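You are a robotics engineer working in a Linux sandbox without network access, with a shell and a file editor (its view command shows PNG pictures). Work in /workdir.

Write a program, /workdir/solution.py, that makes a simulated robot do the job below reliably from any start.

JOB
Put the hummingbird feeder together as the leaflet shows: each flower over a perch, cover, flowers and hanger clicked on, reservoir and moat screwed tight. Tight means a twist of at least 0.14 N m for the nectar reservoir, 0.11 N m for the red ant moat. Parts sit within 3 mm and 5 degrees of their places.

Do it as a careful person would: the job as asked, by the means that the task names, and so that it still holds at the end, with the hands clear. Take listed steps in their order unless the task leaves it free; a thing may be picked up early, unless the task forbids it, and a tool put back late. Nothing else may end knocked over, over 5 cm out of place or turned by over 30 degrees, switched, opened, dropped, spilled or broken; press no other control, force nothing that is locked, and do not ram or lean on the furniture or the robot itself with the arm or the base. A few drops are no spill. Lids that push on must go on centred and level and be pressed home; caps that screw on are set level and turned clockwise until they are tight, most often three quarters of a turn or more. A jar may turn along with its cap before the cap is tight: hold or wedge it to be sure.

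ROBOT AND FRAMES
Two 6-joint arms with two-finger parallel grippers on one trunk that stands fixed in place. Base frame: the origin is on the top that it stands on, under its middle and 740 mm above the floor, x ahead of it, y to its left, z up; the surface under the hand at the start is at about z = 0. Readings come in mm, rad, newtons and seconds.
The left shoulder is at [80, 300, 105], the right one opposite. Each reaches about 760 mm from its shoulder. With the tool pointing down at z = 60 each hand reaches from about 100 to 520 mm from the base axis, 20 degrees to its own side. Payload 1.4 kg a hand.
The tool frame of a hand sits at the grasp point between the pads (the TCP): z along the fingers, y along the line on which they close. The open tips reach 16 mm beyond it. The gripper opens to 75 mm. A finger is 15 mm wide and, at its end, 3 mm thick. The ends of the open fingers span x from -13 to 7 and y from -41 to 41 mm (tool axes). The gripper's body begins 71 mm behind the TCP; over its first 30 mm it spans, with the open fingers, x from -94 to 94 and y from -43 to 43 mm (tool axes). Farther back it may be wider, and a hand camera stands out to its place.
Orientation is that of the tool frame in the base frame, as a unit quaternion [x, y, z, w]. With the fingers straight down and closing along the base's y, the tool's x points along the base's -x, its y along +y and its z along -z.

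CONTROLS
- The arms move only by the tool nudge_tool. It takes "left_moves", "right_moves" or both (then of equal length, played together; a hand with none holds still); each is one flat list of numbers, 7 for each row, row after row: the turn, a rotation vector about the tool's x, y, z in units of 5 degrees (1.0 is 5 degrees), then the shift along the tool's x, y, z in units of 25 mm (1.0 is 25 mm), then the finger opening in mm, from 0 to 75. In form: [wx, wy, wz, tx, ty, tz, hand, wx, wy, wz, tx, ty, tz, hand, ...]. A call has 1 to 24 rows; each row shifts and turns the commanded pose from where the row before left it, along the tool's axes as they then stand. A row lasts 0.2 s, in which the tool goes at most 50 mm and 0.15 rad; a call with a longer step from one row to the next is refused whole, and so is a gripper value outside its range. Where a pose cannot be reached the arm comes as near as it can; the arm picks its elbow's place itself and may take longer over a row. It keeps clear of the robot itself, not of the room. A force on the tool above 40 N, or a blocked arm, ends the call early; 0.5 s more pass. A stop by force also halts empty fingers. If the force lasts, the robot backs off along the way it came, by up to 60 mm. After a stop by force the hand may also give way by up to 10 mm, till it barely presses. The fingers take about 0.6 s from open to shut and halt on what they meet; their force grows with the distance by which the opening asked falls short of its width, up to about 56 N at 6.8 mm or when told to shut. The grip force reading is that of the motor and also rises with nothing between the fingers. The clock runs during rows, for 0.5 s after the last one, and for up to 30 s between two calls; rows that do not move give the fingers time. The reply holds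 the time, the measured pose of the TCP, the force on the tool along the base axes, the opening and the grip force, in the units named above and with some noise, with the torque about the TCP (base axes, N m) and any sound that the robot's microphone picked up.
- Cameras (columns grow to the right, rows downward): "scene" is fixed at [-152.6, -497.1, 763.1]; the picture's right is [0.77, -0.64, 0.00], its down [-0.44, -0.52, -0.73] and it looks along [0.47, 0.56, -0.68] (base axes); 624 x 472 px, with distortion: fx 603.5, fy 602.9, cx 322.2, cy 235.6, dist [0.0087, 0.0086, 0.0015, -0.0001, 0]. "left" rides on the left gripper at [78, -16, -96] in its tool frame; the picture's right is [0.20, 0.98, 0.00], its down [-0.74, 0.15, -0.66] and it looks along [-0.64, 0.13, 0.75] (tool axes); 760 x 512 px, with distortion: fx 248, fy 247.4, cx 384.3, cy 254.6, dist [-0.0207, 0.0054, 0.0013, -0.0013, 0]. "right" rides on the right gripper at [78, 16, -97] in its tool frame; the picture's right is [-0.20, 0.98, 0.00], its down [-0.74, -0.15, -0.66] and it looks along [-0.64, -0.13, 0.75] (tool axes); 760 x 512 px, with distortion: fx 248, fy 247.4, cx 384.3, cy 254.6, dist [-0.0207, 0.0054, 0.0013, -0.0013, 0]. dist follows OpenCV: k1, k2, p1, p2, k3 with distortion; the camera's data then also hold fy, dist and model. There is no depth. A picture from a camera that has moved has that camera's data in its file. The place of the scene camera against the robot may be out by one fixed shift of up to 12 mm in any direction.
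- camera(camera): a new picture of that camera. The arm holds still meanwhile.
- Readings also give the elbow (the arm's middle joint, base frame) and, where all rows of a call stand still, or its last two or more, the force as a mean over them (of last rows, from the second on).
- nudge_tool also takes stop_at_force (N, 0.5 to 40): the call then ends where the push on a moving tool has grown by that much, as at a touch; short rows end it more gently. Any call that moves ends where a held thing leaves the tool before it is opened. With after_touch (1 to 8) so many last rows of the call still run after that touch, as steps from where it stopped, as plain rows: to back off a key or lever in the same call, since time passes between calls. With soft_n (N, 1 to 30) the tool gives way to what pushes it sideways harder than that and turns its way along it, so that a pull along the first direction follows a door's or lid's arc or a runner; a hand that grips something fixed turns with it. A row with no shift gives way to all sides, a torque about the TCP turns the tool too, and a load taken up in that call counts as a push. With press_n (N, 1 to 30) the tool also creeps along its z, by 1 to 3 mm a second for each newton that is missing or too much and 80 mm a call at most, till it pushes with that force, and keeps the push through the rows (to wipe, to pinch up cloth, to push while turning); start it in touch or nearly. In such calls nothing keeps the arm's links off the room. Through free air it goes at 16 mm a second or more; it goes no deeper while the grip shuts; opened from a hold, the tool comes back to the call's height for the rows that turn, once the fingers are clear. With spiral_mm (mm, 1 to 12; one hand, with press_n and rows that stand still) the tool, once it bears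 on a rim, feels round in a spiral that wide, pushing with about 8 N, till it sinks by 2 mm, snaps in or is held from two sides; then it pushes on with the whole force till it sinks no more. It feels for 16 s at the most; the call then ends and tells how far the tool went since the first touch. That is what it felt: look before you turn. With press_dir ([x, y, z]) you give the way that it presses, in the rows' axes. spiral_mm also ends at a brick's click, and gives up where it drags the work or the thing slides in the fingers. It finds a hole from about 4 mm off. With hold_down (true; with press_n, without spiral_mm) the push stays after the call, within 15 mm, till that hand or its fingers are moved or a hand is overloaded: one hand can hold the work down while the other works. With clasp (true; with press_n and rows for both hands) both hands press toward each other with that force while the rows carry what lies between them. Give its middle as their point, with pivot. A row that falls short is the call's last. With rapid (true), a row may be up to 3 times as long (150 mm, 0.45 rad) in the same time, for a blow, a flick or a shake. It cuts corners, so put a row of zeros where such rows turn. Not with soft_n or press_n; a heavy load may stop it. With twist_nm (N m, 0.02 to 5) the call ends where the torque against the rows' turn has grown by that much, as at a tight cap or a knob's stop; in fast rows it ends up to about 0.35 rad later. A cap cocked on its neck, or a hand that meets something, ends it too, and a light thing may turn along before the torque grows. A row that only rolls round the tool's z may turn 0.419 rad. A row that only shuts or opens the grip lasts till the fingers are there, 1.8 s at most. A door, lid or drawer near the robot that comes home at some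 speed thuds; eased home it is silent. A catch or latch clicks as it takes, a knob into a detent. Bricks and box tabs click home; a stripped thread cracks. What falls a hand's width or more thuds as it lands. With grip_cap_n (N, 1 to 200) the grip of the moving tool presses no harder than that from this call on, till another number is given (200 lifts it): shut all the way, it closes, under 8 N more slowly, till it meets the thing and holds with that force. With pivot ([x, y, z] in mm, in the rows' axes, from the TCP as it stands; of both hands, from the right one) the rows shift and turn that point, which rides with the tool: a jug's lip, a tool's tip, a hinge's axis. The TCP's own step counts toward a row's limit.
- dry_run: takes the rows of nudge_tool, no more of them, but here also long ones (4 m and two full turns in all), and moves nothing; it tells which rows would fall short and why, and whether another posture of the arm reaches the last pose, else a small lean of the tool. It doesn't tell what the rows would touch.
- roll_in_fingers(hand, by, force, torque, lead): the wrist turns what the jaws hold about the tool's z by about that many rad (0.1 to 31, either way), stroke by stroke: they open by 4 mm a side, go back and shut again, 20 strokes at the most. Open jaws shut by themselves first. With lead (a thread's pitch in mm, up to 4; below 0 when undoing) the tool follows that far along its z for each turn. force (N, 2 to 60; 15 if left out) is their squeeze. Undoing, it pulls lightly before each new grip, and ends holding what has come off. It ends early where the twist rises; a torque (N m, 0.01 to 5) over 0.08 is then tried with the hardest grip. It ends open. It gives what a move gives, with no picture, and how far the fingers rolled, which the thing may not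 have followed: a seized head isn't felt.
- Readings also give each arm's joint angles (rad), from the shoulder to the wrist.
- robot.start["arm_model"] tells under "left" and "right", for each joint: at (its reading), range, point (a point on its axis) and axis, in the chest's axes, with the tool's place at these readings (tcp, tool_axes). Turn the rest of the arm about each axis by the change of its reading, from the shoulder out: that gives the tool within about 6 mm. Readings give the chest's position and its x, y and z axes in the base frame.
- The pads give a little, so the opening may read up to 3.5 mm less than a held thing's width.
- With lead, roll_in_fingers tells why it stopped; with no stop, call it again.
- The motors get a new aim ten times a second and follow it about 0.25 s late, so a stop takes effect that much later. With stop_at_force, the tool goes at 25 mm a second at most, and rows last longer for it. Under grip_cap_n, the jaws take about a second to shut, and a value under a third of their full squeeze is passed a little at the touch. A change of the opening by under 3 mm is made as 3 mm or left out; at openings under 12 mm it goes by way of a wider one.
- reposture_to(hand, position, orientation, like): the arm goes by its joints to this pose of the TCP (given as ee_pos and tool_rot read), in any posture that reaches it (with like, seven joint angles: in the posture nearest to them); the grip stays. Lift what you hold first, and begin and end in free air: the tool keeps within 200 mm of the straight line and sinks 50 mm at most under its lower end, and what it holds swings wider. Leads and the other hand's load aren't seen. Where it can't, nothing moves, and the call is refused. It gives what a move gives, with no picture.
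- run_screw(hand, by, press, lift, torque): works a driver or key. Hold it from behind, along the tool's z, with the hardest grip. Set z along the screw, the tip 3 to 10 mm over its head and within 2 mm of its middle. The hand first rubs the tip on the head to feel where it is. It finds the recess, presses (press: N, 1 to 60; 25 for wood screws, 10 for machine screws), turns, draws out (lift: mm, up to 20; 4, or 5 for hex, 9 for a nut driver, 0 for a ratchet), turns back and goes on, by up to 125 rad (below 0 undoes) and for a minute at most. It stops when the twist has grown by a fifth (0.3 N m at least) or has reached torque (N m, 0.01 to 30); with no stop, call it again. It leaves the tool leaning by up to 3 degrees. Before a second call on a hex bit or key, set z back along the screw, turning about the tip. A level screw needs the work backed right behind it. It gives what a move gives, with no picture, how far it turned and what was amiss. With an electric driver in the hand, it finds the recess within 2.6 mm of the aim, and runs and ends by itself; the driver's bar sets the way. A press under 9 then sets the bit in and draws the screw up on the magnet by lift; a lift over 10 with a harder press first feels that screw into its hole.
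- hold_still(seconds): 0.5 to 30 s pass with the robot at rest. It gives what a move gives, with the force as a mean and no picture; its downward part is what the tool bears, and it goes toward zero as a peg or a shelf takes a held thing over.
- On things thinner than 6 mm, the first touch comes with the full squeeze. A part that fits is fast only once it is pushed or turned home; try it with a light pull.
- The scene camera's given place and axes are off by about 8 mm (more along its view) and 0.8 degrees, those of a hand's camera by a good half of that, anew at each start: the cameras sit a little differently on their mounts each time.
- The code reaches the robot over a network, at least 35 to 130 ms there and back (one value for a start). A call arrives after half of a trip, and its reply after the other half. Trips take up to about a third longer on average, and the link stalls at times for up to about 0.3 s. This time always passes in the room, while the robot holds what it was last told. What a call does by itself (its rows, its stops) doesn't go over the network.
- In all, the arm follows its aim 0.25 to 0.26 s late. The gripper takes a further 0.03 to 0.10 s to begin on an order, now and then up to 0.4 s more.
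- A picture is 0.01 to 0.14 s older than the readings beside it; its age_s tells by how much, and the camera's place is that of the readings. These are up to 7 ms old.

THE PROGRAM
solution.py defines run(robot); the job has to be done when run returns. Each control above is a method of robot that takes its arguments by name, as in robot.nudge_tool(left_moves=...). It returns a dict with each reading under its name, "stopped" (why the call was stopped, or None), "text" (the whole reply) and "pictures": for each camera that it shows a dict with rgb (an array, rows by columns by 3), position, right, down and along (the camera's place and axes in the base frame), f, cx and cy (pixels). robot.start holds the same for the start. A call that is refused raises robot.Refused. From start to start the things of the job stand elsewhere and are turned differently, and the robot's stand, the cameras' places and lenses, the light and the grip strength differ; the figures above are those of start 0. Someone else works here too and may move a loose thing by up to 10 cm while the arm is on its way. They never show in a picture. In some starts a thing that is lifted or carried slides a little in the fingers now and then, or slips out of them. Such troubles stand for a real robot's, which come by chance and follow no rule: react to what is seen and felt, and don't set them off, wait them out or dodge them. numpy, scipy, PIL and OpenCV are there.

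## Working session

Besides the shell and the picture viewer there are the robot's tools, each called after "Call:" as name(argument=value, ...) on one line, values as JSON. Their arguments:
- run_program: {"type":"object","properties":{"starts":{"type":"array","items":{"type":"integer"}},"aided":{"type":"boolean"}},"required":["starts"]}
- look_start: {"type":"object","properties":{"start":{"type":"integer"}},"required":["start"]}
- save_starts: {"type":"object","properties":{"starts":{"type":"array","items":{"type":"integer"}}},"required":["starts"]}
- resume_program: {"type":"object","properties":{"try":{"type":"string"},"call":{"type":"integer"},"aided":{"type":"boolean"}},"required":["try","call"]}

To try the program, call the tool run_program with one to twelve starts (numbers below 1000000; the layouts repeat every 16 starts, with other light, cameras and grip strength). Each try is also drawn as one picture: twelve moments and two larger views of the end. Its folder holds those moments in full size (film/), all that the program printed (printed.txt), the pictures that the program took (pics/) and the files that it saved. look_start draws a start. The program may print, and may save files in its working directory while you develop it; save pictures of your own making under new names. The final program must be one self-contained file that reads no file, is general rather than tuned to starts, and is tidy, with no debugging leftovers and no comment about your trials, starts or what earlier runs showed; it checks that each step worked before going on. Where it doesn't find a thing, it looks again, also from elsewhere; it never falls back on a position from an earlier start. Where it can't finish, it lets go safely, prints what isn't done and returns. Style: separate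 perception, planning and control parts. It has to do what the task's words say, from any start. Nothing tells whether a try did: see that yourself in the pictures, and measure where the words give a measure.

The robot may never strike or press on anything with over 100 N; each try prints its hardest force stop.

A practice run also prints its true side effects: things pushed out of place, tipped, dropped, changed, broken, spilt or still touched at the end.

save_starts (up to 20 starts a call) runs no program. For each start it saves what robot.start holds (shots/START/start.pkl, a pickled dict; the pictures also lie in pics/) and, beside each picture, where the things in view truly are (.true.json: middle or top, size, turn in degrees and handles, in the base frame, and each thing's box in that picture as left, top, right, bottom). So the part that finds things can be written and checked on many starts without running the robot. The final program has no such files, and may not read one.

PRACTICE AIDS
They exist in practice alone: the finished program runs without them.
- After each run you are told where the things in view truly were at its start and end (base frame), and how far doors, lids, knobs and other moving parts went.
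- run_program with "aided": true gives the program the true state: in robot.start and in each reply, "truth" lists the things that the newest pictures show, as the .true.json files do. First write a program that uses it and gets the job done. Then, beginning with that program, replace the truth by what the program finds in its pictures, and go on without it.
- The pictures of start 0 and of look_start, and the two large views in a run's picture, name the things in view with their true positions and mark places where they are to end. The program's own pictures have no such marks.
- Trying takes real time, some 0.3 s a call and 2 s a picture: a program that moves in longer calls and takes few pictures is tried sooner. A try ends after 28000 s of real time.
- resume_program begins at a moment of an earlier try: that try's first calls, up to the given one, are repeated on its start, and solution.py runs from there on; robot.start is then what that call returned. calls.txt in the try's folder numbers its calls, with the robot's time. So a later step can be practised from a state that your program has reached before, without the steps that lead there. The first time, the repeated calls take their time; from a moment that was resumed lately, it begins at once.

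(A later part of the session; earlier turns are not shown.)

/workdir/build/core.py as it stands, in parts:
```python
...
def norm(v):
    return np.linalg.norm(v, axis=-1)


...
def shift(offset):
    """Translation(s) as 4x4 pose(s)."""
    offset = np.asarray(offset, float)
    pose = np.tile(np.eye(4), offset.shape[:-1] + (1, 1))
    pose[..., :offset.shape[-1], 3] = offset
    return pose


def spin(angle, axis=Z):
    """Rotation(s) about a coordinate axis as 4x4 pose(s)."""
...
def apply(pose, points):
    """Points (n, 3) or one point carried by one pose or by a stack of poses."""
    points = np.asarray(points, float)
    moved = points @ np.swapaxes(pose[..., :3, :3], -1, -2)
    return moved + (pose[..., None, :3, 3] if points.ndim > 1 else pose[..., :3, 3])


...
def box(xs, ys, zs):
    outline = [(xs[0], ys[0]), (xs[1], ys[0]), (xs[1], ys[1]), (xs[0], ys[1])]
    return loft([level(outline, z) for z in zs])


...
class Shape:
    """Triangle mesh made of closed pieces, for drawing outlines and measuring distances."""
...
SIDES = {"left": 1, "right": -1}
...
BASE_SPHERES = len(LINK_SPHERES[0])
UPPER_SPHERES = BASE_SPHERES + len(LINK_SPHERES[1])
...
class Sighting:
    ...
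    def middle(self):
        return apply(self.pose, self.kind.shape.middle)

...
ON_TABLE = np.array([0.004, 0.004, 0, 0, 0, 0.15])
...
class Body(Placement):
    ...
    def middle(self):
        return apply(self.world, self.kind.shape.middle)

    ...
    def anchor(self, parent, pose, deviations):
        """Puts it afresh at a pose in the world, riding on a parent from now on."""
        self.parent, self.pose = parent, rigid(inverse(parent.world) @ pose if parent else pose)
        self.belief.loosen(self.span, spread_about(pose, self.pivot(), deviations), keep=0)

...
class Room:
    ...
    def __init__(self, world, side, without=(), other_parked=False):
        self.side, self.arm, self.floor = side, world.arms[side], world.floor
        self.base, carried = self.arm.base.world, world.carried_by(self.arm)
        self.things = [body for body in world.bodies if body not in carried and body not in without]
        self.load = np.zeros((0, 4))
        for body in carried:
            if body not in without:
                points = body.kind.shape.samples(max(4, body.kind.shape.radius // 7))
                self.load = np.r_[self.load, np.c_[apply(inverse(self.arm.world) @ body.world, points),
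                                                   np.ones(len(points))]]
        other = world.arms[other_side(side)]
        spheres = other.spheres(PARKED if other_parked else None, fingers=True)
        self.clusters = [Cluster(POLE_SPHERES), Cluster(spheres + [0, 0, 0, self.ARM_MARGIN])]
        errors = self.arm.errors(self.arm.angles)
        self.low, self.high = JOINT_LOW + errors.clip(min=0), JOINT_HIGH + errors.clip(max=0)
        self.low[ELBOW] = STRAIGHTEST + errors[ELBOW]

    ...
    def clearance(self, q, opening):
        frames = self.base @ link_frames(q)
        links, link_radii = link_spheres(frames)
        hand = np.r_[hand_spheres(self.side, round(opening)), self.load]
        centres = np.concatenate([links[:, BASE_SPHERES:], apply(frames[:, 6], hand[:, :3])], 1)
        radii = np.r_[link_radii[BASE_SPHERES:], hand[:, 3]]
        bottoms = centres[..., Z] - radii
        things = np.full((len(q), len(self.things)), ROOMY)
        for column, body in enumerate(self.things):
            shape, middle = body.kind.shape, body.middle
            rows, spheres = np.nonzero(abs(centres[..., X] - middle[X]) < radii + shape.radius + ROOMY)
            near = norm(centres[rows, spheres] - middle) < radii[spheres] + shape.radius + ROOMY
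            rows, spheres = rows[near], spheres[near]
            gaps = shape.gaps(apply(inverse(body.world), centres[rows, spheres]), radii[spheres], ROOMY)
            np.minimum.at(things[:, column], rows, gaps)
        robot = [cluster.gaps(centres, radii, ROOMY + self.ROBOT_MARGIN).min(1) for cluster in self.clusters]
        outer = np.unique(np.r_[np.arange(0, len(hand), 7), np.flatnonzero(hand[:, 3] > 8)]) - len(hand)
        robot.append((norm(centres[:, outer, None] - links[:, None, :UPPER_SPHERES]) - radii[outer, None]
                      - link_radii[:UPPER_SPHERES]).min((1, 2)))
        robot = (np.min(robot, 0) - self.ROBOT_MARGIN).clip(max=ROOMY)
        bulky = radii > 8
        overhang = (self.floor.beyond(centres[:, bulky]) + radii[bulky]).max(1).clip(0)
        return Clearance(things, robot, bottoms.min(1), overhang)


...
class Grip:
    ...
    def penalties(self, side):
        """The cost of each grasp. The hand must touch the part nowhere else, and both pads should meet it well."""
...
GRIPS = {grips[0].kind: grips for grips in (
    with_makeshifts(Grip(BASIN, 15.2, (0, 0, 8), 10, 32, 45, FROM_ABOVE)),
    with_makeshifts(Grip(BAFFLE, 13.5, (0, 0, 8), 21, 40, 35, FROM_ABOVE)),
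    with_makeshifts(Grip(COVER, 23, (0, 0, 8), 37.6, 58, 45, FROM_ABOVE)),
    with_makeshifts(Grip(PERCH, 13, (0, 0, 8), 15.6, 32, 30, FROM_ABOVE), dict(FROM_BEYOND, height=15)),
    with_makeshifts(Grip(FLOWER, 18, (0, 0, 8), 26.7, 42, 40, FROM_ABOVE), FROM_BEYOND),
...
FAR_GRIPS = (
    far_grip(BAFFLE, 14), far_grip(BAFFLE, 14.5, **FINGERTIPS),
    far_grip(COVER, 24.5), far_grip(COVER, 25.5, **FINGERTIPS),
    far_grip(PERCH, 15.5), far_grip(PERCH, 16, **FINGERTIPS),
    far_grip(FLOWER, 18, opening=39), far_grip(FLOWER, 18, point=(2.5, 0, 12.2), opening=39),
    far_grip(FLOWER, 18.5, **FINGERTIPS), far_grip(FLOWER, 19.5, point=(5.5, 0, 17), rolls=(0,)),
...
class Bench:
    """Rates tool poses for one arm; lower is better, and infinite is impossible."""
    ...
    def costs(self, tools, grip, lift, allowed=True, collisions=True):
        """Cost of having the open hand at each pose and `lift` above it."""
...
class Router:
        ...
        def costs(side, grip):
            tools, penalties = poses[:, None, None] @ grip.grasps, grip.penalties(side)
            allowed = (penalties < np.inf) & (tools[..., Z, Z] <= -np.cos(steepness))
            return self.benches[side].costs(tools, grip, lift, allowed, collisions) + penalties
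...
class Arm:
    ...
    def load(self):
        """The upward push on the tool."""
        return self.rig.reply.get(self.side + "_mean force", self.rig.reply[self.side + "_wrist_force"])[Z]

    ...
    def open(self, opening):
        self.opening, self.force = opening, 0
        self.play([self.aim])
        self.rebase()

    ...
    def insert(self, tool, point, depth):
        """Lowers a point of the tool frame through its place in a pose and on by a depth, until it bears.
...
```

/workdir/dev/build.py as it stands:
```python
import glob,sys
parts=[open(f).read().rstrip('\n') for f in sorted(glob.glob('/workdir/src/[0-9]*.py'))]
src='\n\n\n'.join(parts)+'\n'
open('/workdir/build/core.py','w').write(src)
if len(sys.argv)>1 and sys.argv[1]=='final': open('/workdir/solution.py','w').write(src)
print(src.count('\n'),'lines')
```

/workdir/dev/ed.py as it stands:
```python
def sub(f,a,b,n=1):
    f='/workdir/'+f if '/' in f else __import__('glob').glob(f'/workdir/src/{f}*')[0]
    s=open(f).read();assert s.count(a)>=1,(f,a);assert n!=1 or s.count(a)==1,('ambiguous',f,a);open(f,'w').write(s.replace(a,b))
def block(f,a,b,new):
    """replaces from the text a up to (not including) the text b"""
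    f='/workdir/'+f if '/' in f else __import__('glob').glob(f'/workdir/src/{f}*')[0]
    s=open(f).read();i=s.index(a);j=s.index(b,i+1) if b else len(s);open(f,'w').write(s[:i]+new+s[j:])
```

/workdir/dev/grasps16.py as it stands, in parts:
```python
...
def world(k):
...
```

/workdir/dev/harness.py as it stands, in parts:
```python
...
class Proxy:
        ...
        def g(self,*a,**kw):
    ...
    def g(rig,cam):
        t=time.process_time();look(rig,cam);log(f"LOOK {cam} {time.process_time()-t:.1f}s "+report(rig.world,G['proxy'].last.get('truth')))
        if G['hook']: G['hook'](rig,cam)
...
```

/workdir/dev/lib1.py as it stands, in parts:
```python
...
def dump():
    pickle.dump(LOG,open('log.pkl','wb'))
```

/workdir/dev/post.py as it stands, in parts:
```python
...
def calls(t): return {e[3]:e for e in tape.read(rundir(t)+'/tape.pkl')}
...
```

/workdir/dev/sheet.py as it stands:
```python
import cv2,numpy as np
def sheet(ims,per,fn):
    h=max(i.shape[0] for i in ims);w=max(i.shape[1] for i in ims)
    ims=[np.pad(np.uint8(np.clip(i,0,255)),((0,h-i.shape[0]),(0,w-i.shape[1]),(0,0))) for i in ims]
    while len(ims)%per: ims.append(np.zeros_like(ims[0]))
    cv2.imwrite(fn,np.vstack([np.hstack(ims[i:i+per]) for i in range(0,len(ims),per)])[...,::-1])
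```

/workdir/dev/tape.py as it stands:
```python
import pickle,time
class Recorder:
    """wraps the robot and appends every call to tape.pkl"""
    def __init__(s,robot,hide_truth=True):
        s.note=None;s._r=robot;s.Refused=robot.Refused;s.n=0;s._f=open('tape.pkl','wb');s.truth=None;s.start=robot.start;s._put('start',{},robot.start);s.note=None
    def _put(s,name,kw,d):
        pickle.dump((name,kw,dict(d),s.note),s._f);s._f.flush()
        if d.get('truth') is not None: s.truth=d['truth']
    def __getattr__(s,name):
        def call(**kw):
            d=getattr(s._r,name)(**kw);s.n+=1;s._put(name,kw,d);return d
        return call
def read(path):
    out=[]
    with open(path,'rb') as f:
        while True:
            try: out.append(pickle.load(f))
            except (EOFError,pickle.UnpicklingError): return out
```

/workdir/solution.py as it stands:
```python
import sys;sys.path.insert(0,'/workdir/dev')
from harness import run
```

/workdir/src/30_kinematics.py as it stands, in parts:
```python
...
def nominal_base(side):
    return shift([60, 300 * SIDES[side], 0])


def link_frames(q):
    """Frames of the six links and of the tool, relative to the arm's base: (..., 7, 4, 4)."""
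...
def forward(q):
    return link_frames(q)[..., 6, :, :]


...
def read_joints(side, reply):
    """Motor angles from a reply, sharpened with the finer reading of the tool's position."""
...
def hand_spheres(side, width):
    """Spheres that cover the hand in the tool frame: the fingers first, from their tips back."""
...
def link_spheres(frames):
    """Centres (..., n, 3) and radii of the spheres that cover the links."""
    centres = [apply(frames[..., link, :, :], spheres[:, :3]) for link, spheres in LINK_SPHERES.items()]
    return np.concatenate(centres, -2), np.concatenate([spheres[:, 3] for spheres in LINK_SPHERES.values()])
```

```bash
cd /workdir && ls runs/083_start116/film; ls runs/083_start116/pics | tail -32 | tr '\n' ' '; grep -n "PLATE" src/*.py; dev/pp <<'E'
np.set_printoptions(precision=1,suppress=True)
for t,n in (('083_start116',663),('083_start124',616)):
    c=calls(t);d=c[n][2];q=read_joints('right',d);ql=read_joints('left',d)
    fr=nominal_base('right')@link_frames(q);L,r=link_spheres(fr);H=hand_spheres('right',35)
    C=np.r_[L,apply(fr[6],H[:,:3])];R=np.r_[r,H[:,3]]
    print(fr[6].round(2), ql/DEG)
    for i in range(len(C)):
        if R[i]>8 and C[i,2]<200 and C[i,1]>0: print(i,C[i].round(),R[i])
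E
```

```text
00_0s.png
01_61s.png
02_115s.png
03_172s.png
04_249s.png
05_404s.png
06_562s.png
07_858s.png
08_1004s.png
09_1186s.png
10_1462s.png
11_1622s.png
724_right.json 724_right.png 731_right.json 731_right.png 736_right.json 736_right.png 743_right.json 743_right.png 745_right.json 745_right.png 750_right.json 750_right.png 753_right.json 753_right.png 756_left.json 756_left.png 758_right.json 758_right.png 759_left.json 759_left.png 771_right.json 771_right.png 775_left.json 775_left.png 778_right.json 778_right.png 790_right.json 790_right.png 792_right.json 792_right.png 794_left.json 794_left.png src/30_kinematics.py:122:PLATE = Shape([box((-36, 36), (-100, 100), (0, 4))])
src/55_world.py:154:        solids += [(PLATE, arm.base.world) for arm in self.arms.values()]
[[  0.7  -0.5   0.5 130.8]
 [ -0.6  -0.8   0.1 116.2]
 [  0.3  -0.3  -0.9  40.3]
 [  0.    0.    0.    1. ]] [ -0.2 -17.7 103.8  78.4  -1.   -1.7]
24 [ 24. 134. 174.] 38.0
25 [ 19. 192. 175.] 39.0
26 [ 22. 164. 175.] 39.0
27 [ 35. 136. 152.] 35.0
28 [ 49. 137. 125.] 35.0
79 [ 71. 115.  55.] 11.0
80 [100. 159.  72.] 11.0
81 [ 84. 104.  61.] 11.0
82 [113. 149.  78.] 11.0
83 [97. 93. 67.] 11.0
84 [126. 138.  84.] 11.0
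85 [ 29. 139.  56.] 14.0
86 [ 61. 187.  75.] 14.0
87 [ 43. 127.  62.] 14.0
88 [ 75. 175.  81.] 14.0
89 [ 58. 115.  68.] 14.0
90 [ 90. 164.  87.] 14.0
91 [ 72. 103.  74.] 14.0
92 [104. 152.  93.] 14.0
93 [86. 92. 80.] 14.0
94 [118. 140.  99.] 14.0
95 [ 23. 136.  83.] 21.0
96 [ 37. 158.  92.] 21.0
97 [ 52. 180. 101.] 21.0
98 [ 46. 116.  94.] 21.0
99 [ 60. 139. 102.] 21.0
100 [ 75. 161. 111.] 21.0
101 [ 69.  97. 104.] 21.0
102 [ 83. 119. 113.] 21.0
103 [ 98. 141. 122.] 21.0
104 [ 89.  97. 135.] 9.0
105 [ 99.  86. 139.] 9.0
106 [109.  76. 143.] 9.0
107 [119.  65. 148.] 9.0
108 [136.  49. 152.] 16.5
[[  0.8  -0.4   0.5 173.8]
 [ -0.5  -0.9   0.  126.1]
 [  0.4  -0.3  -0.9  44.2]
 [  0.    0.    0.    1. ]] [  0.4 -17.7 104.8  78.9   0.1  -1.2]
24 [ 58. 140. 171.] 38.0
25 [ 58. 198. 174.] 39.0
26 [ 58. 170. 172.] 39.0
27 [ 71. 141. 149.] 35.0
28 [ 85. 143. 123.] 35.0
79 [114. 118.  56.] 11.0
80 [136. 167.  71.] 11.0
81 [127. 110.  63.] 11.0
82 [150. 159.  78.] 11.0
83 [141. 101.  71.] 11.0
84 [164. 150.  86.] 11.0
85 [ 69. 137.  54.] 14.0
86 [ 94. 190.  70.] 14.0
87 [ 85. 127.  61.] 14.0
88 [109. 181.  78.] 14.0
89 [100. 118.  69.] 14.0
90 [124. 171.  85.] 14.0
91 [115. 108.  77.] 14.0
92 [140. 162.  93.] 14.0
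93 [131.  99.  84.] 14.0
94 [155. 152. 100.] 14.0
95 [ 62. 135.  80.] 21.0
96 [ 73. 159.  88.] 21.0
97 [ 84. 184.  95.] 21.0
98 [ 86. 119.  94.] 21.0
99 [ 98. 144. 101.] 21.0
100 [109. 168. 109.] 21.0
101 [111. 104. 107.] 21.0
102 [122. 128. 114.] 21.0
103 [134. 153. 122.] 21.0
104 [129. 109. 138.] 9.0
105 [140. 100. 143.] 9.0
106 [151.  91. 149.] 9.0
107 [162.  82. 155.] 9.0
108 [181.  69. 161.] 16.5
```

View /workdir/runs/083_start116/film.png

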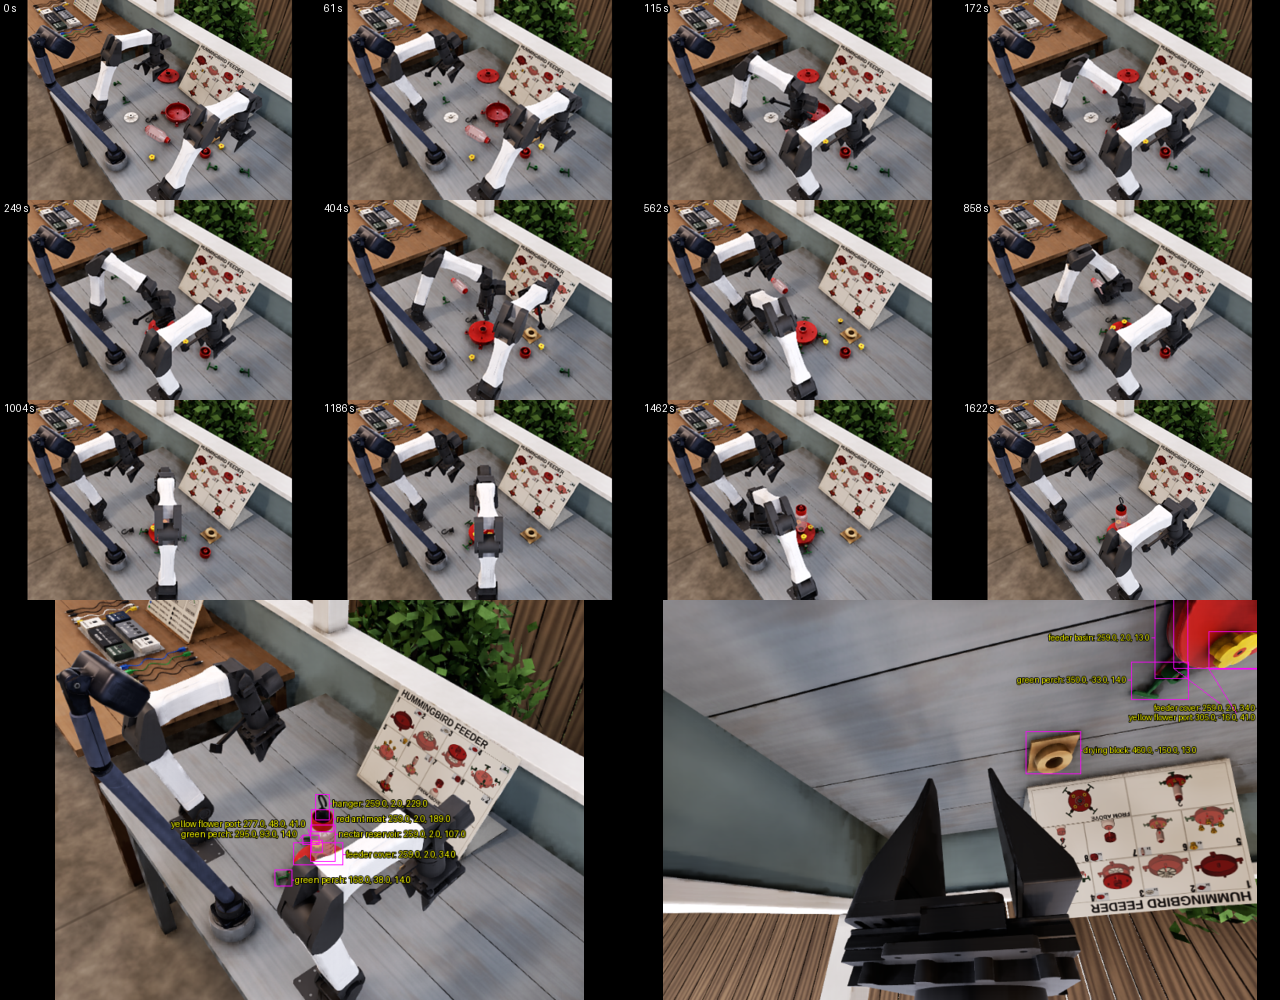

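```bash
cd /workdir && cat > dev/base_stats.py <<'E'
import sys;sys.path.insert(0,'/workdir/dev')
from post import *
out=[]
for dd in sorted(glob.glob('/workdir/runs/*')):
    t=os.path.basename(dd)
    if not os.path.exists(dd+'/tape.pkl') or int(t[:3])<55: continue
    f=open(dd+'/tape.pkl','rb')
    while True:
        try: name,kw,d,n=pickle.load(f)[:4]
        except Exception: break
        if name!='nudge_tool': continue
        s='left' if 'left_moves' in kw else 'right'
        out.append((t,n,s,read_joints(s,d),d[s+'_grip_width'],"robot's body" in d['text'],np.array(d[s+'_wrist_force']),[l for l in d['text'].split('\n') if 'out of reach' in l]))
pickle.dump(out,open('/tmp/base.pkl','wb'));print(len(out))
E
python3 dev/base_stats.py; dev/pp <<'E'
np.set_printoptions(precision=1,suppress=True)
out=pickle.load(open('/tmp/base.pkl','rb'))
res=[]
for t,n,s,q,w,ref,F,msg in out:
    T=nominal_base(s)@forward(q)
    if T[0,3]>260 and not ref and not msg: continue
    H=hand_spheres(s,round(w));C=apply(T,H[:,:3]);R=H[:,3]
    best=None
    for b in SIDES:
        lo=np.array([24,300*SIDES[b]-100,0]);hi=np.array([96,300*SIDES[b]+100,67])
        dv=np.maximum(lo-C,C-hi);g=np.where((dv>0).any(1),norm(dv.clip(min=0)),dv.max(1))-R
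        i=g.argmin()
        if best is None or g[i]<best[0]: best=(g[i],b==s,i,C[i].round())
    res.append((best,t,n,s,ref,F,T[:3,3].round(),msg))
res.sort(key=lambda r:r[0][0])
for r in res[:40]: print(round(r[0][0],1),r[0][1:],*r[1:7])
print()
for r in res:
    if r[7]: print(round(r[0][0],1),r[0][1:],*r[1:7],r[7][0][58:])
E
```

```text
33566
-3.1 (False, np.int64(57), array([ 94., 189.,  70.])) 083_start124 616 right True [ 0.1 -0.3  0.4] [174. 126.  44.]
-2.4 (False, np.int64(57), array([ 93., 189.,  70.])) 083_start124 622 right True [-1.1 -0.8  1.2] [173. 126.  45.]
0.1 (False, np.int64(57), array([ 60., 190.,  77.])) 083_start116 665 right False [-0.4 -2.6  7.9] [129. 119.  40.]
0.5 (False, np.int64(57), array([ 60., 189.,  76.])) 083_start116 664 right True [-0.4 -0.8  6.7] [129. 118.  40.]
0.9 (False, np.int64(57), array([ 61., 189.,  77.])) 083_start116 657 right True [-0.6 -2.7  6.3] [131. 118.  42.]
1.3 (False, np.int64(57), array([ 61., 187.,  75.])) 083_start116 663 right True [-1.6 -3.5  8.4] [131. 116.  40.]
2.2 (False, np.int64(79), array([114., 214.,  72.])) 082_start107 341 right True [-0.3  0.2  0.7] [243. 194.  71.]
2.3 (False, np.int64(79), array([114., 214.,  73.])) 082_start107 340 right True [-0.5  0.   1.4] [243. 194.  71.]
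3.0 (False, np.int64(79), array([114., 214.,  73.])) 082_start107 343 right False [-0.3  0.1 -0.3] [243. 194.  72.]
3.3 (False, np.int64(79), array([115., 214.,  73.])) 082_start107 342 right False [-0.6 -2.  -1.2] [244. 194.  72.]
4.5 (False, np.int64(35), array([ 106., -236.,   69.])) 083_start117 195 left True [ 0.2 -0.7  2.5] [ 125. -247.   41.]
4.9 (False, np.int64(79), array([100., 210.,  88.])) 082_start107 338 right False [ 0.3  1.7 -1. ] [229. 192.  85.]
5.5 (False, np.int64(57), array([ 85., 181.,  68.])) 082_start108 622 right True [-0.2 -0.7  1.2] [162. 120.  29.]
5.5 (False, np.int64(35), array([ 107., -235.,   70.])) 083_start117 194 left True [0.1 1.3 1.2] [ 126. -246.   43.]
5.5 (False, np.int64(57), array([ 85., 180.,  68.])) 082_start108 621 right True [1.  0.1 1.1] [162. 120.  30.]
5.6 (False, np.int64(15), array([ 105., -246.,   63.])) 056_start53 200 left True [0.  1.1 0.8] [ 126. -250.   54.]
5.7 (False, np.int64(57), array([ 85., 180.,  68.])) 082_start108 620 right True [-0.2  0.3  1.5] [162. 120.  30.]
5.9 (False, np.int64(25), array([ 106., -244.,   70.])) 056_start53 202 left True [-0.1  0.1  1.2] [ 126. -251.   53.]
6.0 (False, np.int64(25), array([ 106., -244.,   71.])) 056_start53 201 left True [1.2 0.1 1.3] [ 127. -251.   53.]
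6.4 (False, np.int64(57), array([ 73., 180.,  69.])) 057_start76 635 right True [-0.7 -0.1  1.3] [153. 116.  42.]
6.5 (False, np.int64(35), array([ 108., -235.,   65.])) 083_start117 196 left False [-1.5  4.2  0.6] [ 128. -245.   37.]
6.5 (False, np.int64(57), array([ 73., 180.,  69.])) 057_start76 636 right True [-0.1 -0.5  1. ] [153. 116.  42.]
6.7 (False, np.int64(7), array([ 105., -243.,   67.])) 056_start53 199 left True [-1.4  0.3 -1.7] [ 126. -245.   67.]
6.7 (False, np.int64(57), array([ 73., 179.,  69.])) 057_start76 634 right True [-0.1  0.9  0.5] [153. 116.  42.]
6.8 (True, np.int64(65), array([ 117., -374.,   69.])) 057_start76 217 right False [-0.6  0.2  0.9] [ 135. -335.   21.]
7.1 (False, np.int64(1), array([ 105., -247.,   63.])) 083_start117 193 left False [-0.1  0.5  1.5] [ 126. -246.   72.]
7.2 (True, np.int64(65), array([ 117., -374.,   68.])) 083_start124 211 right False [-0.8 -0.7  1. ] [ 135. -334.   21.]
7.4 (False, np.int64(57), array([ 70., 179.,  69.])) 057_start76 627 right True [ 0.1 -0.8  1.4] [151. 116.  43.]
7.6 (False, np.int64(57), array([ 71., 178.,  69.])) 057_start76 626 right True [-0.1  0.   0.2] [151. 116.  43.]
8.4 (False, np.int64(57), array([ 70., 178.,  69.])) 057_start76 625 right True [0.3 0.7 0.1] [151. 115.  44.]
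10.0 (False, np.int64(25), array([ 110., -249.,   71.])) 056_start53 204 left False [-0.3  3.9 -0.3] [ 126. -252.   53.]
10.2 (False, np.int64(7), array([ 109., -240.,   68.])) 083_start117 191 left False [-0.2  0.1  0.6] [ 130. -241.   67.]
10.7 (False, np.int64(79), array([ 12., 176.,  73.])) 065_start83 353 right False [-0.7  1.1  3.5] [129. 134.  34.]
11.2 (False, np.int64(57), array([ 82., 175.,  65.])) 082_start108 623 right False [-0.2 -0.1  0.2] [163. 122.  29.]
11.3 (True, np.int64(5), array([ 110., -201.,   18.])) 072_start97 385 right False [-0.1  0.5  0.2] [ 116. -177.   26.]
11.4 (True, np.int64(5), array([ 108., -193.,   17.])) 072_start97 386 right False [-1.1 -0.7  1.8] [ 115. -177.   26.]
11.5 (False, np.int64(5), array([ 110., -199.,   17.])) 056_start49 376 left False [-0.2  0.7 -0.6] [ 112. -182.   28.]
12.0 (True, np.int64(5), array([ 110., -200.,   48.])) 072_start97 383 right False [ 0.5  1.3 -0.3] [ 116. -176.   57.]
12.2 (False, np.int64(79), array([ 11., 175.,  73.])) 065_start83 352 right False [-0.1  0.6  4.4] [128. 133.  35.]
12.6 (True, np.int64(49), array([ 115., -353.,   75.])) 083_start124 208 right False [ 0.4 -1.7  1.1] [ 133. -333.   52.]

-3.1 (False, np.int64(57), array([ 94., 189.,  70.])) 083_start124 616 right True [ 0.1 -0.3  0.4] [174. 126.  44.]  row 3 (row 3: the arm would meet the robot's body; short by 2.0 mm and 0.0 rad)
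-2.4 (False, np.int64(57), array([ 93., 189.,  70.])) 083_start124 622 right True [-1.1 -0.8  1.2] [173. 126.  45.]  row 3 (row 3: the arm would meet the robot's body; short by 2.0 mm and 0.0 rad)
0.5 (False, np.int64(57), array([ 60., 189.,  76.])) 083_start116 664 right True [-0.4 -0.8  6.7] [129. 118.  40.]  row 4 (row 4: the arm would meet the robot's body; short by 2.0 mm and 0.0 rad)
0.9 (False, np.int64(57), array([ 61., 189.,  77.])) 083_start116 657 right True [-0.6 -2.7  6.3] [131. 118.  42.]  row 4 (row 4: the arm would meet the robot's body; short by 7.0 mm and 0.0 rad)
1.3 (False, np.int64(57), array([ 61., 187.,  75.])) 083_start116 663 right True [-1.6 -3.5  8.4] [131. 116.  40.]  row 4 (row 4: the arm would meet the robot's body; short by 7.0 mm and 0.0 rad)
2.2 (False, np.int64(79), array([114., 214.,  72.])) 082_start107 341 right True [-0.3  0.2  0.7] [243. 194.  71.]  row 1 (row 1: the arm would meet the robot's body; short by 3.0 mm and 0.017 rad)
2.3 (False, np.int64(79), array([114., 214.,  73.])) 082_start107 340 right True [-0.5  0.   1.4] [243. 194.  71.]  row 3 (row 3: the arm would meet the robot's body; short by 2.0 mm and 0.0 rad)
4.5 (False, np.int64(35), array([ 106., -236.,   69.])) 083_start117 195 left True [ 0.2 -0.7  2.5] [ 125. -247.   41.] row 1 (row 1: the arm would meet the robot's body; short by 2.0 mm and 0.0 rad)
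5.5 (False, np.int64(57), array([ 85., 181.,  68.])) 082_start108 622 right True [-0.2 -0.7  1.2] [162. 120.  29.]  row 1 (row 1: the arm would meet the robot's body; short by 3.0 mm and 0.017 rad)
5.5 (False, np.int64(35), array([ 107., -235.,   70.])) 083_start117 194 left True [0.1 1.3 1.2] [ 126. -246.   43.] row 5 (row 5: the arm would meet the robot's body; short by 5.0 mm and 0.017 rad)
5.5 (False, np.int64(57), array([ 85., 180.,  68.])) 082_start108 621 right True [1.  0.1 1.1] [162. 120.  30.]  row 1 (row 1: the arm would meet the robot's body; short by 3.0 mm and 0.0 rad)
5.6 (False, np.int64(15), array([ 105., -246.,   63.])) 056_start53 200 left True [0.  1.1 0.8] [ 126. -250.   54.] row 3 (row 3: the arm would meet the robot's body; short by 5.0 mm and 0.0 rad)
5.7 (False, np.int64(57), array([ 85., 180.,  68.])) 082_start108 620 right True [-0.2  0.3  1.5] [162. 120.  30.]  row 5 (row 5: the arm would meet the robot's body; short by 3.0 mm and 0.0 rad)
5.9 (False, np.int64(25), array([ 106., -244.,   70.])) 056_start53 202 left True [-0.1  0.1  1.2] [ 126. -251.   53.] row 1 (row 1: the arm would meet the robot's body; short by 4.0 mm and 0.0 rad)
6.0 (False, np.int64(25), array([ 106., -244.,   71.])) 056_start53 201 left True [1.2 0.1 1.3] [ 127. -251.   53.] row 1 (row 1: the arm would meet the robot's body; short by 2.0 mm and 0.0 rad)
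6.4 (False, np.int64(57), array([ 73., 180.,  69.])) 057_start76 635 right True [-0.7 -0.1  1.3] [153. 116.  42.]  row 1 (row 1: the arm would meet the robot's body; short by 4.0 mm and 0.0 rad)
6.5 (False, np.int64(57), array([ 73., 180.,  69.])) 057_start76 636 right True [-0.1 -0.5  1. ] [153. 116.  42.]  row 1 (row 1: the arm would meet the robot's body; short by 4.0 mm and 0.0 rad)
6.7 (False, np.int64(7), array([ 105., -243.,   67.])) 056_start53 199 left True [-1.4  0.3 -1.7] [ 126. -245.   67.] row 2 (row 2: the arm would meet the robot's body; short by 7.0 mm and 0.017 rad)
6.7 (False, np.int64(57), array([ 73., 179.,  69.])) 057_start76 634 right True [-0.1  0.9  0.5] [153. 116.  42.]  row 4 (row 4: the arm would meet the robot's body; short by 7.0 mm and 0.0 rad)
7.4 (False, np.int64(57), array([ 70., 179.,  69.])) 057_start76 627 right True [ 0.1 -0.8  1.4] [151. 116.  43.]  row 1 (row 1: the arm would meet the robot's body; short by 3.0 mm and 0.0 rad)
7.6 (False, np.int64(57), array([ 71., 178.,  69.])) 057_start76 626 right True [-0.1  0.   0.2] [151. 116.  43.]  row 1 (row 1: the arm would meet the robot's body; short by 3.0 mm and 0.0 rad)
8.4 (False, np.int64(57), array([ 70., 178.,  69.])) 057_start76 625 right True [0.3 0.7 0.1] [151. 115.  44.]  row 3 (row 3: the arm would meet the robot's body; short by 2.0 mm and 0.0 rad)
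183.5 (True, np.int64(79), array([183., 117., 227.])) 056_start48 680 left False [ 0.8 -0.4  0.9] [172.   3. 164.] row 10 (row 10: the arm would meet the other arm; short by 7.0 mm and 0.035 rad)
189.5 (False, np.int64(79), array([158.,  53., 197.])) 082_start112 677 right False [ 3.2 -4.  -3.7] [276.  23. 244.]  row 6 (row 6: joint 4 at its end (1 is at the shoulder); short by 3.0 mm and 0.07 rad)
199.4 (True, np.int64(56), array([229., -41., 117.])) 056_start62 324 right False [-2.1 -2.4  0. ] [314. -53.  54.]  row 1 (row 1: the arm can't take that pose from this posture; short by 0.0 mm and 0.052 rad)
235.1 (False, np.int64(56), array([170.,  71., 266.])) 072_start101 659 right False [0.  1.  1.7] [230.  -2. 206.]  row 3 (row 3: the arm would meet the other arm; short by 6.0 mm and 0.052 rad)
263.0 (True, np.int64(79), array([178., -10., 255.])) 082_start112 678 right False [-0.2 -0.6 -2.2] [302. -27. 292.]  row 4 (row 4: joint 4 at its end (1 is at the shoulder); short by 19.0 mm and 0.017 rad)
```

```bash
cd /workdir && cat dev/grasps16.py; python3 dev/grasps16.py > /tmp/g_before.txt 2>&1; python3 - <<'E'
import sys;sys.path.insert(0,'/workdir/dev')
from ed import *
sub('30','''PLATE = Shape([box((-36, 36), (-100, 100), (0, 4))])
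''','''PLATE = Shape([box((-36, 36), (-100, 100), (0, 4))])
FOOT = np.array([36, 100, 67])  # how far the box round an arm's plate and base reaches out from under its middle
''')
sub('60','''        errors = self.arm.errors(self.arm.angles)
''','''        self.feet = [arm.base.world[:3, 3] for arm in world.arms.values()]
        errors = self.arm.errors(self.arm.angles)
''')
sub('60','''        outer = np.unique(''','''        beyond_elbow = slice(UPPER_SPHERES - BASE_SPHERES, None)
        robot += [(norm((abs(centres[:, beyond_elbow] - foot) - FOOT).clip(0)) - radii[beyond_elbow]).min(1)
                  for foot in self.feet]
        outer = np.unique(''')
E
python3 dev/build.py;  python3 dev/grasps16.py > /tmp/g_after.txt 2>&1; diff /tmp/g_before.txt /tmp/g_after.txt | cut -c1-260
```

```text
import sys;sys.path.insert(0,'/workdir/dev')
from mock import *
def world(k):
    T=layout(k)
    def observe(w,pic):
        if not w.bodies:
            for kind,P in T:
                b=Body(w.belief,kind);w.bodies.append(b);b.anchor(None,P,ON_TABLE);b.confirmed=b.turn_known=True
                w.floor.extend(apply(P,kind.shape.vertices),0 if kind is LEAFLET else 35)
    World.observe=observe
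    return World(start(k))
if __name__=='__main__':
  for k in range(16):
    w=world(k)
    for b in w.bodies:
        if b.kind not in GRIPS: continue
        n=[];m=[]
        for side in SIDES:
            B=Bench(w,side,b)
            n.append([int((B.costs(b.world@g.grasps,g,34,g.penalties(side)<np.inf)<np.inf).sum()) for g in GRIPS[b.kind]+tuple(g for g in FAR_GRIPS if g.kind is b.kind and not within_reach(b.middle,520))]);m.append(int(sum((B.costs(b.world@g.grasps,g,34,g.penalties(side)<np.inf,False)<np.inf).sum() for g in GRIPS[b.kind]+tuple(g for g in FAR_GRIPS if g.kind is b.kind and not within_reach(b.middle,520)))))
        d=[(b.middle-nominal_base(s)[:3,3])[:2] for s in SIDES];d=min(d,key=norm)
        if np.sum(n)<8 or norm(d)>570: print(k,b.kind.name,b.middle.round(),'r',round(norm(d)),'axis rel. outward',round(wrap(np.arctan2(b.world[1,2],b.world[0,2])-np.arctan2(d[1],d[0]))/DEG),n,m)
  for k,gs in GRIPS.items():
    if len(gs)>1: print(k.name,[np.isfinite(g.penalties('left')).sum(0).tolist() for g in gs])
3188 lines
10a11
> 12 perch [ 142. -346.   10.] r 94 axis rel. outward 29 [[0, 0], [1, 3]] [4, 165]
```

```bash
cd /workdir && cat > /tmp/t.py <<'E'
import sys;sys.path.insert(0,'/workdir/dev')
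from grasps16 import *
import core
for k,at in ((12,(142,-346)),(2,(81,-445)),(1,(115,-177)),(5,(142,-243)),(15,(142,341)),(2,(157,-186)),(14,(47,-90)),(14,(-29,109))):
    w=world(k);b=min(w.bodies,key=lambda b:norm(b.middle[:2]-at))
    for d in (0,3,6,9,60):
        core.FOOT=np.array([36,100,67])-d
        n=[];best=[]
        for side in SIDES:
            B=Bench(w,side,b);c=[B.costs(b.world@g.grasps,g,34,g.penalties(side)<np.inf)+g.penalties(side) for g in GRIPS[b.kind]]
            n.append([int((x<np.inf).sum()) for x in c]);best.append(round(float(min(x.min() for x in c)),1))
        print(k,b.kind.name,at,d,n,best)
E
python3 /tmp/t.py
```

```text
12 perch (142, -346) 0 [[0, 0], [1, 3]] [inf, 2.7]
12 perch (142, -346) 3 [[0, 0], [1, 6]] [inf, 2.7]
12 perch (142, -346) 6 [[0, 0], [2, 6]] [inf, 2.7]
12 perch (142, -346) 9 [[0, 0], [2, 6]] [inf, 2.7]
12 perch (142, -346) 60 [[0, 0], [2, 6]] [inf, 2.7]
2 perch (81, -445) 0 [[0, 0], [23, 43]] [inf, 0.4]
2 perch (81, -445) 3 [[0, 0], [36, 48]] [inf, 0.3]
2 perch (81, -445) 6 [[0, 0], [46, 51]] [inf, 0.2]
2 perch (81, -445) 9 [[0, 0], [59, 52]] [inf, 0.1]
2 perch (81, -445) 60 [[0, 0], [85, 64]] [inf, 0.1]
1 flower (115, -177) 0 [[17, 8], [18, 24]] [0.5, 0.3]
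1 flower (115, -177) 3 [[19, 8], [18, 28]] [0.4, 0.2]
1 flower (115, -177) 6 [[20, 8], [26, 32]] [0.3, 0.1]
1 flower (115, -177) 9 [[21, 8], [34, 42]] [0.3, 0.1]
1 flower (115, -177) 60 [[31, 13], [68, 46]] [0.3, 0.1]
5 perch (142, -243) 0 [[1, 1], [3, 21]] [1.4, 1.2]
5 perch (142, -243) 3 [[1, 1], [3, 21]] [1.4, 1.2]
5 perch (142, -243) 6 [[1, 1], [3, 22]] [1.4, 1.2]
5 perch (142, -243) 9 [[1, 1], [3, 22]] [1.4, 1.2]
5 perch (142, -243) 60 [[1, 1], [5, 28]] [1.4, 1.2]
15 perch (142, 341) 0 [[3, 23], [0, 0]] [2.3, inf]
15 perch (142, 341) 3 [[3, 23], [0, 0]] [2.3, inf]
15 perch (142, 341) 6 [[3, 23], [0, 0]] [2.3, inf]
15 perch (142, 341) 9 [[3, 24], [0, 0]] [2.3, inf]
15 perch (142, 341) 60 [[3, 26], [0, 0]] [2.3, inf]
2 baffle (157, -186) 0 [[19], [65]] [0.4, 0.1]
2 baffle (157, -186) 3 [[21], [71]] [0.3, 0.1]
2 baffle (157, -186) 6 [[24], [77]] [0.3, 0.1]
2 baffle (157, -186) 9 [[25], [81]] [0.3, 0.1]
2 baffle (157, -186) 60 [[28], [90]] [0.3, 0.1]
14 perch (47, -90) 0 [[47, 13], [45, 35]] [0.0, 0.1]
14 perch (47, -90) 3 [[47, 13], [45, 36]] [0.0, 0.1]
14 perch (47, -90) 6 [[47, 13], [45, 38]] [0.0, 0.1]
14 perch (47, -90) 9 [[47, 13], [46, 39]] [0.0, 0.1]
14 perch (47, -90) 60 [[48, 13], [50, 46]] [0.0, 0.1]
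14 perch (-29, 109) 0 [[25, 25], [7, 5]] [3.0, 1.5]
14 perch (-29, 109) 3 [[25, 27], [9, 5]] [3.0, 1.4]
14 perch (-29, 109) 6 [[25, 27], [9, 5]] [3.0, 1.4]
14 perch (-29, 109) 9 [[25, 27], [9, 5]] [3.0, 1.4]
14 perch (-29, 109) 60 [[34, 27], [9, 5]] [3.0, 1.4]
```

```bash
cd /workdir && cat > /tmp/t.py <<'E'
import sys;sys.path.insert(0,'/workdir/dev')
from grasps16 import *
import core
rng=np.random.default_rng(0)
for k,at in ((12,(142,-346)),(15,(142,341)),(5,(142,-243))):
    w=world(k);b=min(w.bodies,key=lambda b:norm(b.middle[:2]-at));P=b.world.copy()
    R={d:[] for d in (0,3,60)}
    for i in range(40):
        b.anchor(None,shift(np.r_[rng.normal(0,7,2),0])@P@spin(rng.normal(0,.05)),ON_TABLE)
        for d in R:
            core.FOOT=np.array([36,100,67])-d;n=0;n2=0
            for side in SIDES:
                B=Bench(w,side,b);c=[B.costs(b.world@g.grasps,g,34,g.penalties(side)<np.inf)+g.penalties(side) for g in GRIPS[b.kind]]
                n+=sum(int((x<np.inf).sum()) for x in c)
                c=[B.costs(b.world@g.grasps,g,34,g.penalties(side)<np.inf)+g.penalties(side) for g in FAR_GRIPS if g.kind is b.kind]
                n2+=sum(int((x<np.inf).sum()) for x in c)
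            R[d].append((n,n2))
    for d in R: print(k,d,sorted(R[d])[:14])
E
python3 /tmp/t.py; sed -n 1,95p src/65_grasps.py
```

```text
12 0 [(0, 0), (0, 0), (0, 0), (0, 0), (0, 0), (0, 0), (0, 0), (0, 0), (0, 0), (0, 0), (1, 0), (1, 0), (1, 0), (1, 0)]
12 3 [(0, 0), (0, 0), (0, 0), (0, 0), (0, 0), (0, 0), (0, 0), (0, 0), (0, 0), (0, 0), (1, 0), (1, 0), (1, 0), (1, 0)]
12 60 [(0, 0), (0, 0), (0, 0), (0, 0), (0, 0), (0, 0), (2, 0), (3, 0), (3, 0), (3, 0), (4, 0), (4, 0), (4, 0), (4, 0)]
15 0 [(3, 0), (5, 0), (9, 0), (11, 0), (11, 0), (11, 0), (11, 0), (12, 0), (14, 0), (15, 0), (16, 0), (18, 0), (18, 0), (20, 0)]
15 3 [(6, 0), (9, 0), (11, 0), (11, 0), (11, 0), (11, 0), (12, 0), (12, 0), (14, 0), (16, 0), (17, 0), (18, 0), (18, 0), (20, 0)]
15 60 [(10, 0), (11, 0), (12, 0), (14, 0), (14, 0), (14, 0), (15, 0), (16, 0), (16, 0), (17, 0), (20, 0), (20, 0), (21, 0), (22, 0)]
5 0 [(0, 0), (11, 0), (13, 7), (16, 9), (17, 11), (17, 14), (18, 13), (19, 12), (19, 20), (20, 14), (20, 20), (21, 16), (21, 18), (21, 25)]
5 3 [(0, 0), (11, 6), (13, 12), (16, 16), (17, 16), (17, 18), (18, 16), (19, 22), (19, 23), (20, 22), (20, 26), (21, 22), (21, 24), (21, 28)]
5 60 [(9, 22), (11, 20), (13, 25), (16, 43), (17, 29), (17, 30), (18, 33), (22, 39), (23, 61), (24, 33), (24, 44), (24, 54), (25, 45), (26, 35)]
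# ======================================================================================
# Planning: grasps, regrasps and the work spot
# ======================================================================================

BEARINGS = np.arange(24) * 15 * DEG
FEEDER_RADIUS = 122


@dataclass(frozen=True, eq=False)
class Grip:
    """A way to hold a part: by a round stretch of it, from any bearing and at various pitches."""
    kind: Kind
    height: float        # where on the part's axis the pads close
    point: tuple         # the same point in the tool frame
    width: float
    opening: float
    force: float
    pitches: tuple       # degrees between the tool and the part's axis
    rolls: tuple = (0,)  # degrees about the tool's z
    cost: float = 0
    slant: float = 0     # how far the hand draws back for each millimetre that it lifts
    lean: float = 0      # for a stretch that is round about another axis: degrees between the two

    @cached_property
    def grasps(self):
        """Tool poses in the part's frame, by bearing and attitude."""
        pitch, roll = lattice(self.pitches, self.rolls).T * DEG
        return (raised(spin(self.lean * DEG, X), self.height) @ tool_down(BEARINGS[:, None], pitch) @ spin(roll)
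                @ shift(-np.array(self.point)))

    @lru_cache(maxsize=None)
    def penalties(self, side):
        """The cost of each grasp. The hand must touch the part nowhere else, and both pads should meet it well."""
        def gaps(opening, shortfall=0):
            hand = hand_spheres(side, round(opening))
            points = apply(self.grasps.reshape(-1, 4, 4), hand[:, :3] - [shortfall, 0, shortfall])
            return self.kind.shape.gaps(points, hand[:, 3], 3).reshape(*self.grasps.shape[:2], -1)

        def missed(shortfall):
            fingers = gaps(self.width, shortfall)[..., :FINGER_SPHERES]
            return np.maximum(fingers[..., ::2].min(-1), fingers[..., 1::2].min(-1)) > 0
        usable = (np.minimum(gaps(self.opening), gaps(self.width + 7)).min(-1) > 1.2) & ~missed(0)
        return np.where(usable, self.cost + 2.5 * missed(1.2) + 1.5 * missed(2.4) + 0.7 * missed(3.6), np.inf)

    def lifted(self, tools, lift):
        return raised(shift(-self.slant * lift * tools[..., :3, Z] * [1, 1, 0]) @ tools, lift)


def with_makeshifts(usual, *changes):
    """The usual grip on a part, and variants of it for a part that lies awkwardly."""
    return (usual, *[replace(usual, **{"cost": 1, **change}) for change in changes])


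FROM_ABOVE = (-30, -20, -10, 0, 10, 20, 28, 36, 43, 49)
FROM_BEYOND = dict(pitches=(-37, -33, -28, -23), point=(0, 0, 11))  # for a part that lies close to the arm's base
GRIPS = {grips[0].kind: grips for grips in (
    with_makeshifts(Grip(BASIN, 15.2, (0, 0, 8), 10, 32, 45, FROM_ABOVE)),
    with_makeshifts(Grip(BAFFLE, 13.5, (0, 0, 8), 21, 40, 35, FROM_ABOVE)),
    with_makeshifts(Grip(COVER, 23, (0, 0, 8), 37.6, 58, 45, FROM_ABOVE)),
    with_makeshifts(Grip(PERCH, 13, (0, 0, 8), 15.6, 32, 30, FROM_ABOVE), dict(FROM_BEYOND, height=15)),
    with_makeshifts(Grip(FLOWER, 18, (0, 0, 8), 26.7, 42, 40, FROM_ABOVE), FROM_BEYOND),
    with_makeshifts(Grip(RESERVOIR, 92, (0, 0, 1), 58, 75, 25, (50, 58, 66, 74, 82, 90, 105, 120, 135)),
                    dict(pitches=(-60, -75, -90, -105, -120)),
                    dict(pitches=(-90, 66, 90, 120), height=62, point=(0, 0, 5)),
                    dict(pitches=(-90, 66, 90, 120), height=110, point=(0, 0, 5)),
                    dict(pitches=(-115, -90, 90, 115, 140), height=6.5, point=(1, 0, 11), width=27.7, opening=48,
                         force=50, cost=3)),
    with_makeshifts(Grip(MOAT, 13, (0, 0, 7), 49, 68, 25, FROM_ABOVE)),
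    with_makeshifts(Grip(HANGER, 14.2, (0, 0, 11), 16.8, 34, 25, (60, 68, 76, 84, 92)),
                    dict(pitches=(104, 116), point=(3, 0, 13)),
                    dict(pitches=(-56, -68, -80), height=13.5, point=(-6, 0, 11)),
                    dict(pitches=(-130, -115, -100, -85, 100, 115, 130, 140, 150), height=1.5, point=(-2, 0, 10),
                         width=29, opening=46, cost=1.5),
                    dict(pitches=(90,), rolls=(-90, 90), height=31, point=(0, 0, 14.5), width=62, opening=75,
                         cost=2.5)))}


def far_grip(kind, height, cost=1, **changes):
    """A grip with the ends of the fingers and a hand that is nearly flat."""
    usual = dict(point=(1.5, 0, 11), pitches=(50, 53, 56, 59, 63), rolls=(-26, -14, 0, 14, 26), slant=0.7)
    return replace(GRIPS[kind][0], height=height, cost=cost, **{**usual, **changes})


# Further grips for a part that lies far away, or has toppled.
FINGERTIPS = dict(point=(4.5, 0, 14), cost=1.5)
FAR_GRIPS = (
    far_grip(BAFFLE, 14), far_grip(BAFFLE, 14.5, **FINGERTIPS),
    far_grip(COVER, 24.5), far_grip(COVER, 25.5, **FINGERTIPS),
    far_grip(PERCH, 15.5), far_grip(PERCH, 16, **FINGERTIPS),
    far_grip(FLOWER, 18, opening=39), far_grip(FLOWER, 18, point=(2.5, 0, 12.2), opening=39),
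    far_grip(FLOWER, 18.5, **FINGERTIPS), far_grip(FLOWER, 19.5, point=(5.5, 0, 17), rolls=(0,)),
    far_grip(FLOWER, 18, point=(0, 0, 10), pitches=(-90, -71, -55, 71, 90, 105), rolls=(0,), slant=0),
    far_grip(FLOWER, 5, point=(0, 0, 12), pitches=(-160, -145, -135, -130, -125, -120, 130, 140, 150, 160, 180),
             rolls=(0,), width=17.8, opening=36, slant=0),
    far_grip(MOAT, 20, point=(3, 0, 12), rolls=(0,)), far_grip(MOAT, 35, width=7.7, opening=24, **FINGERTIPS),
```

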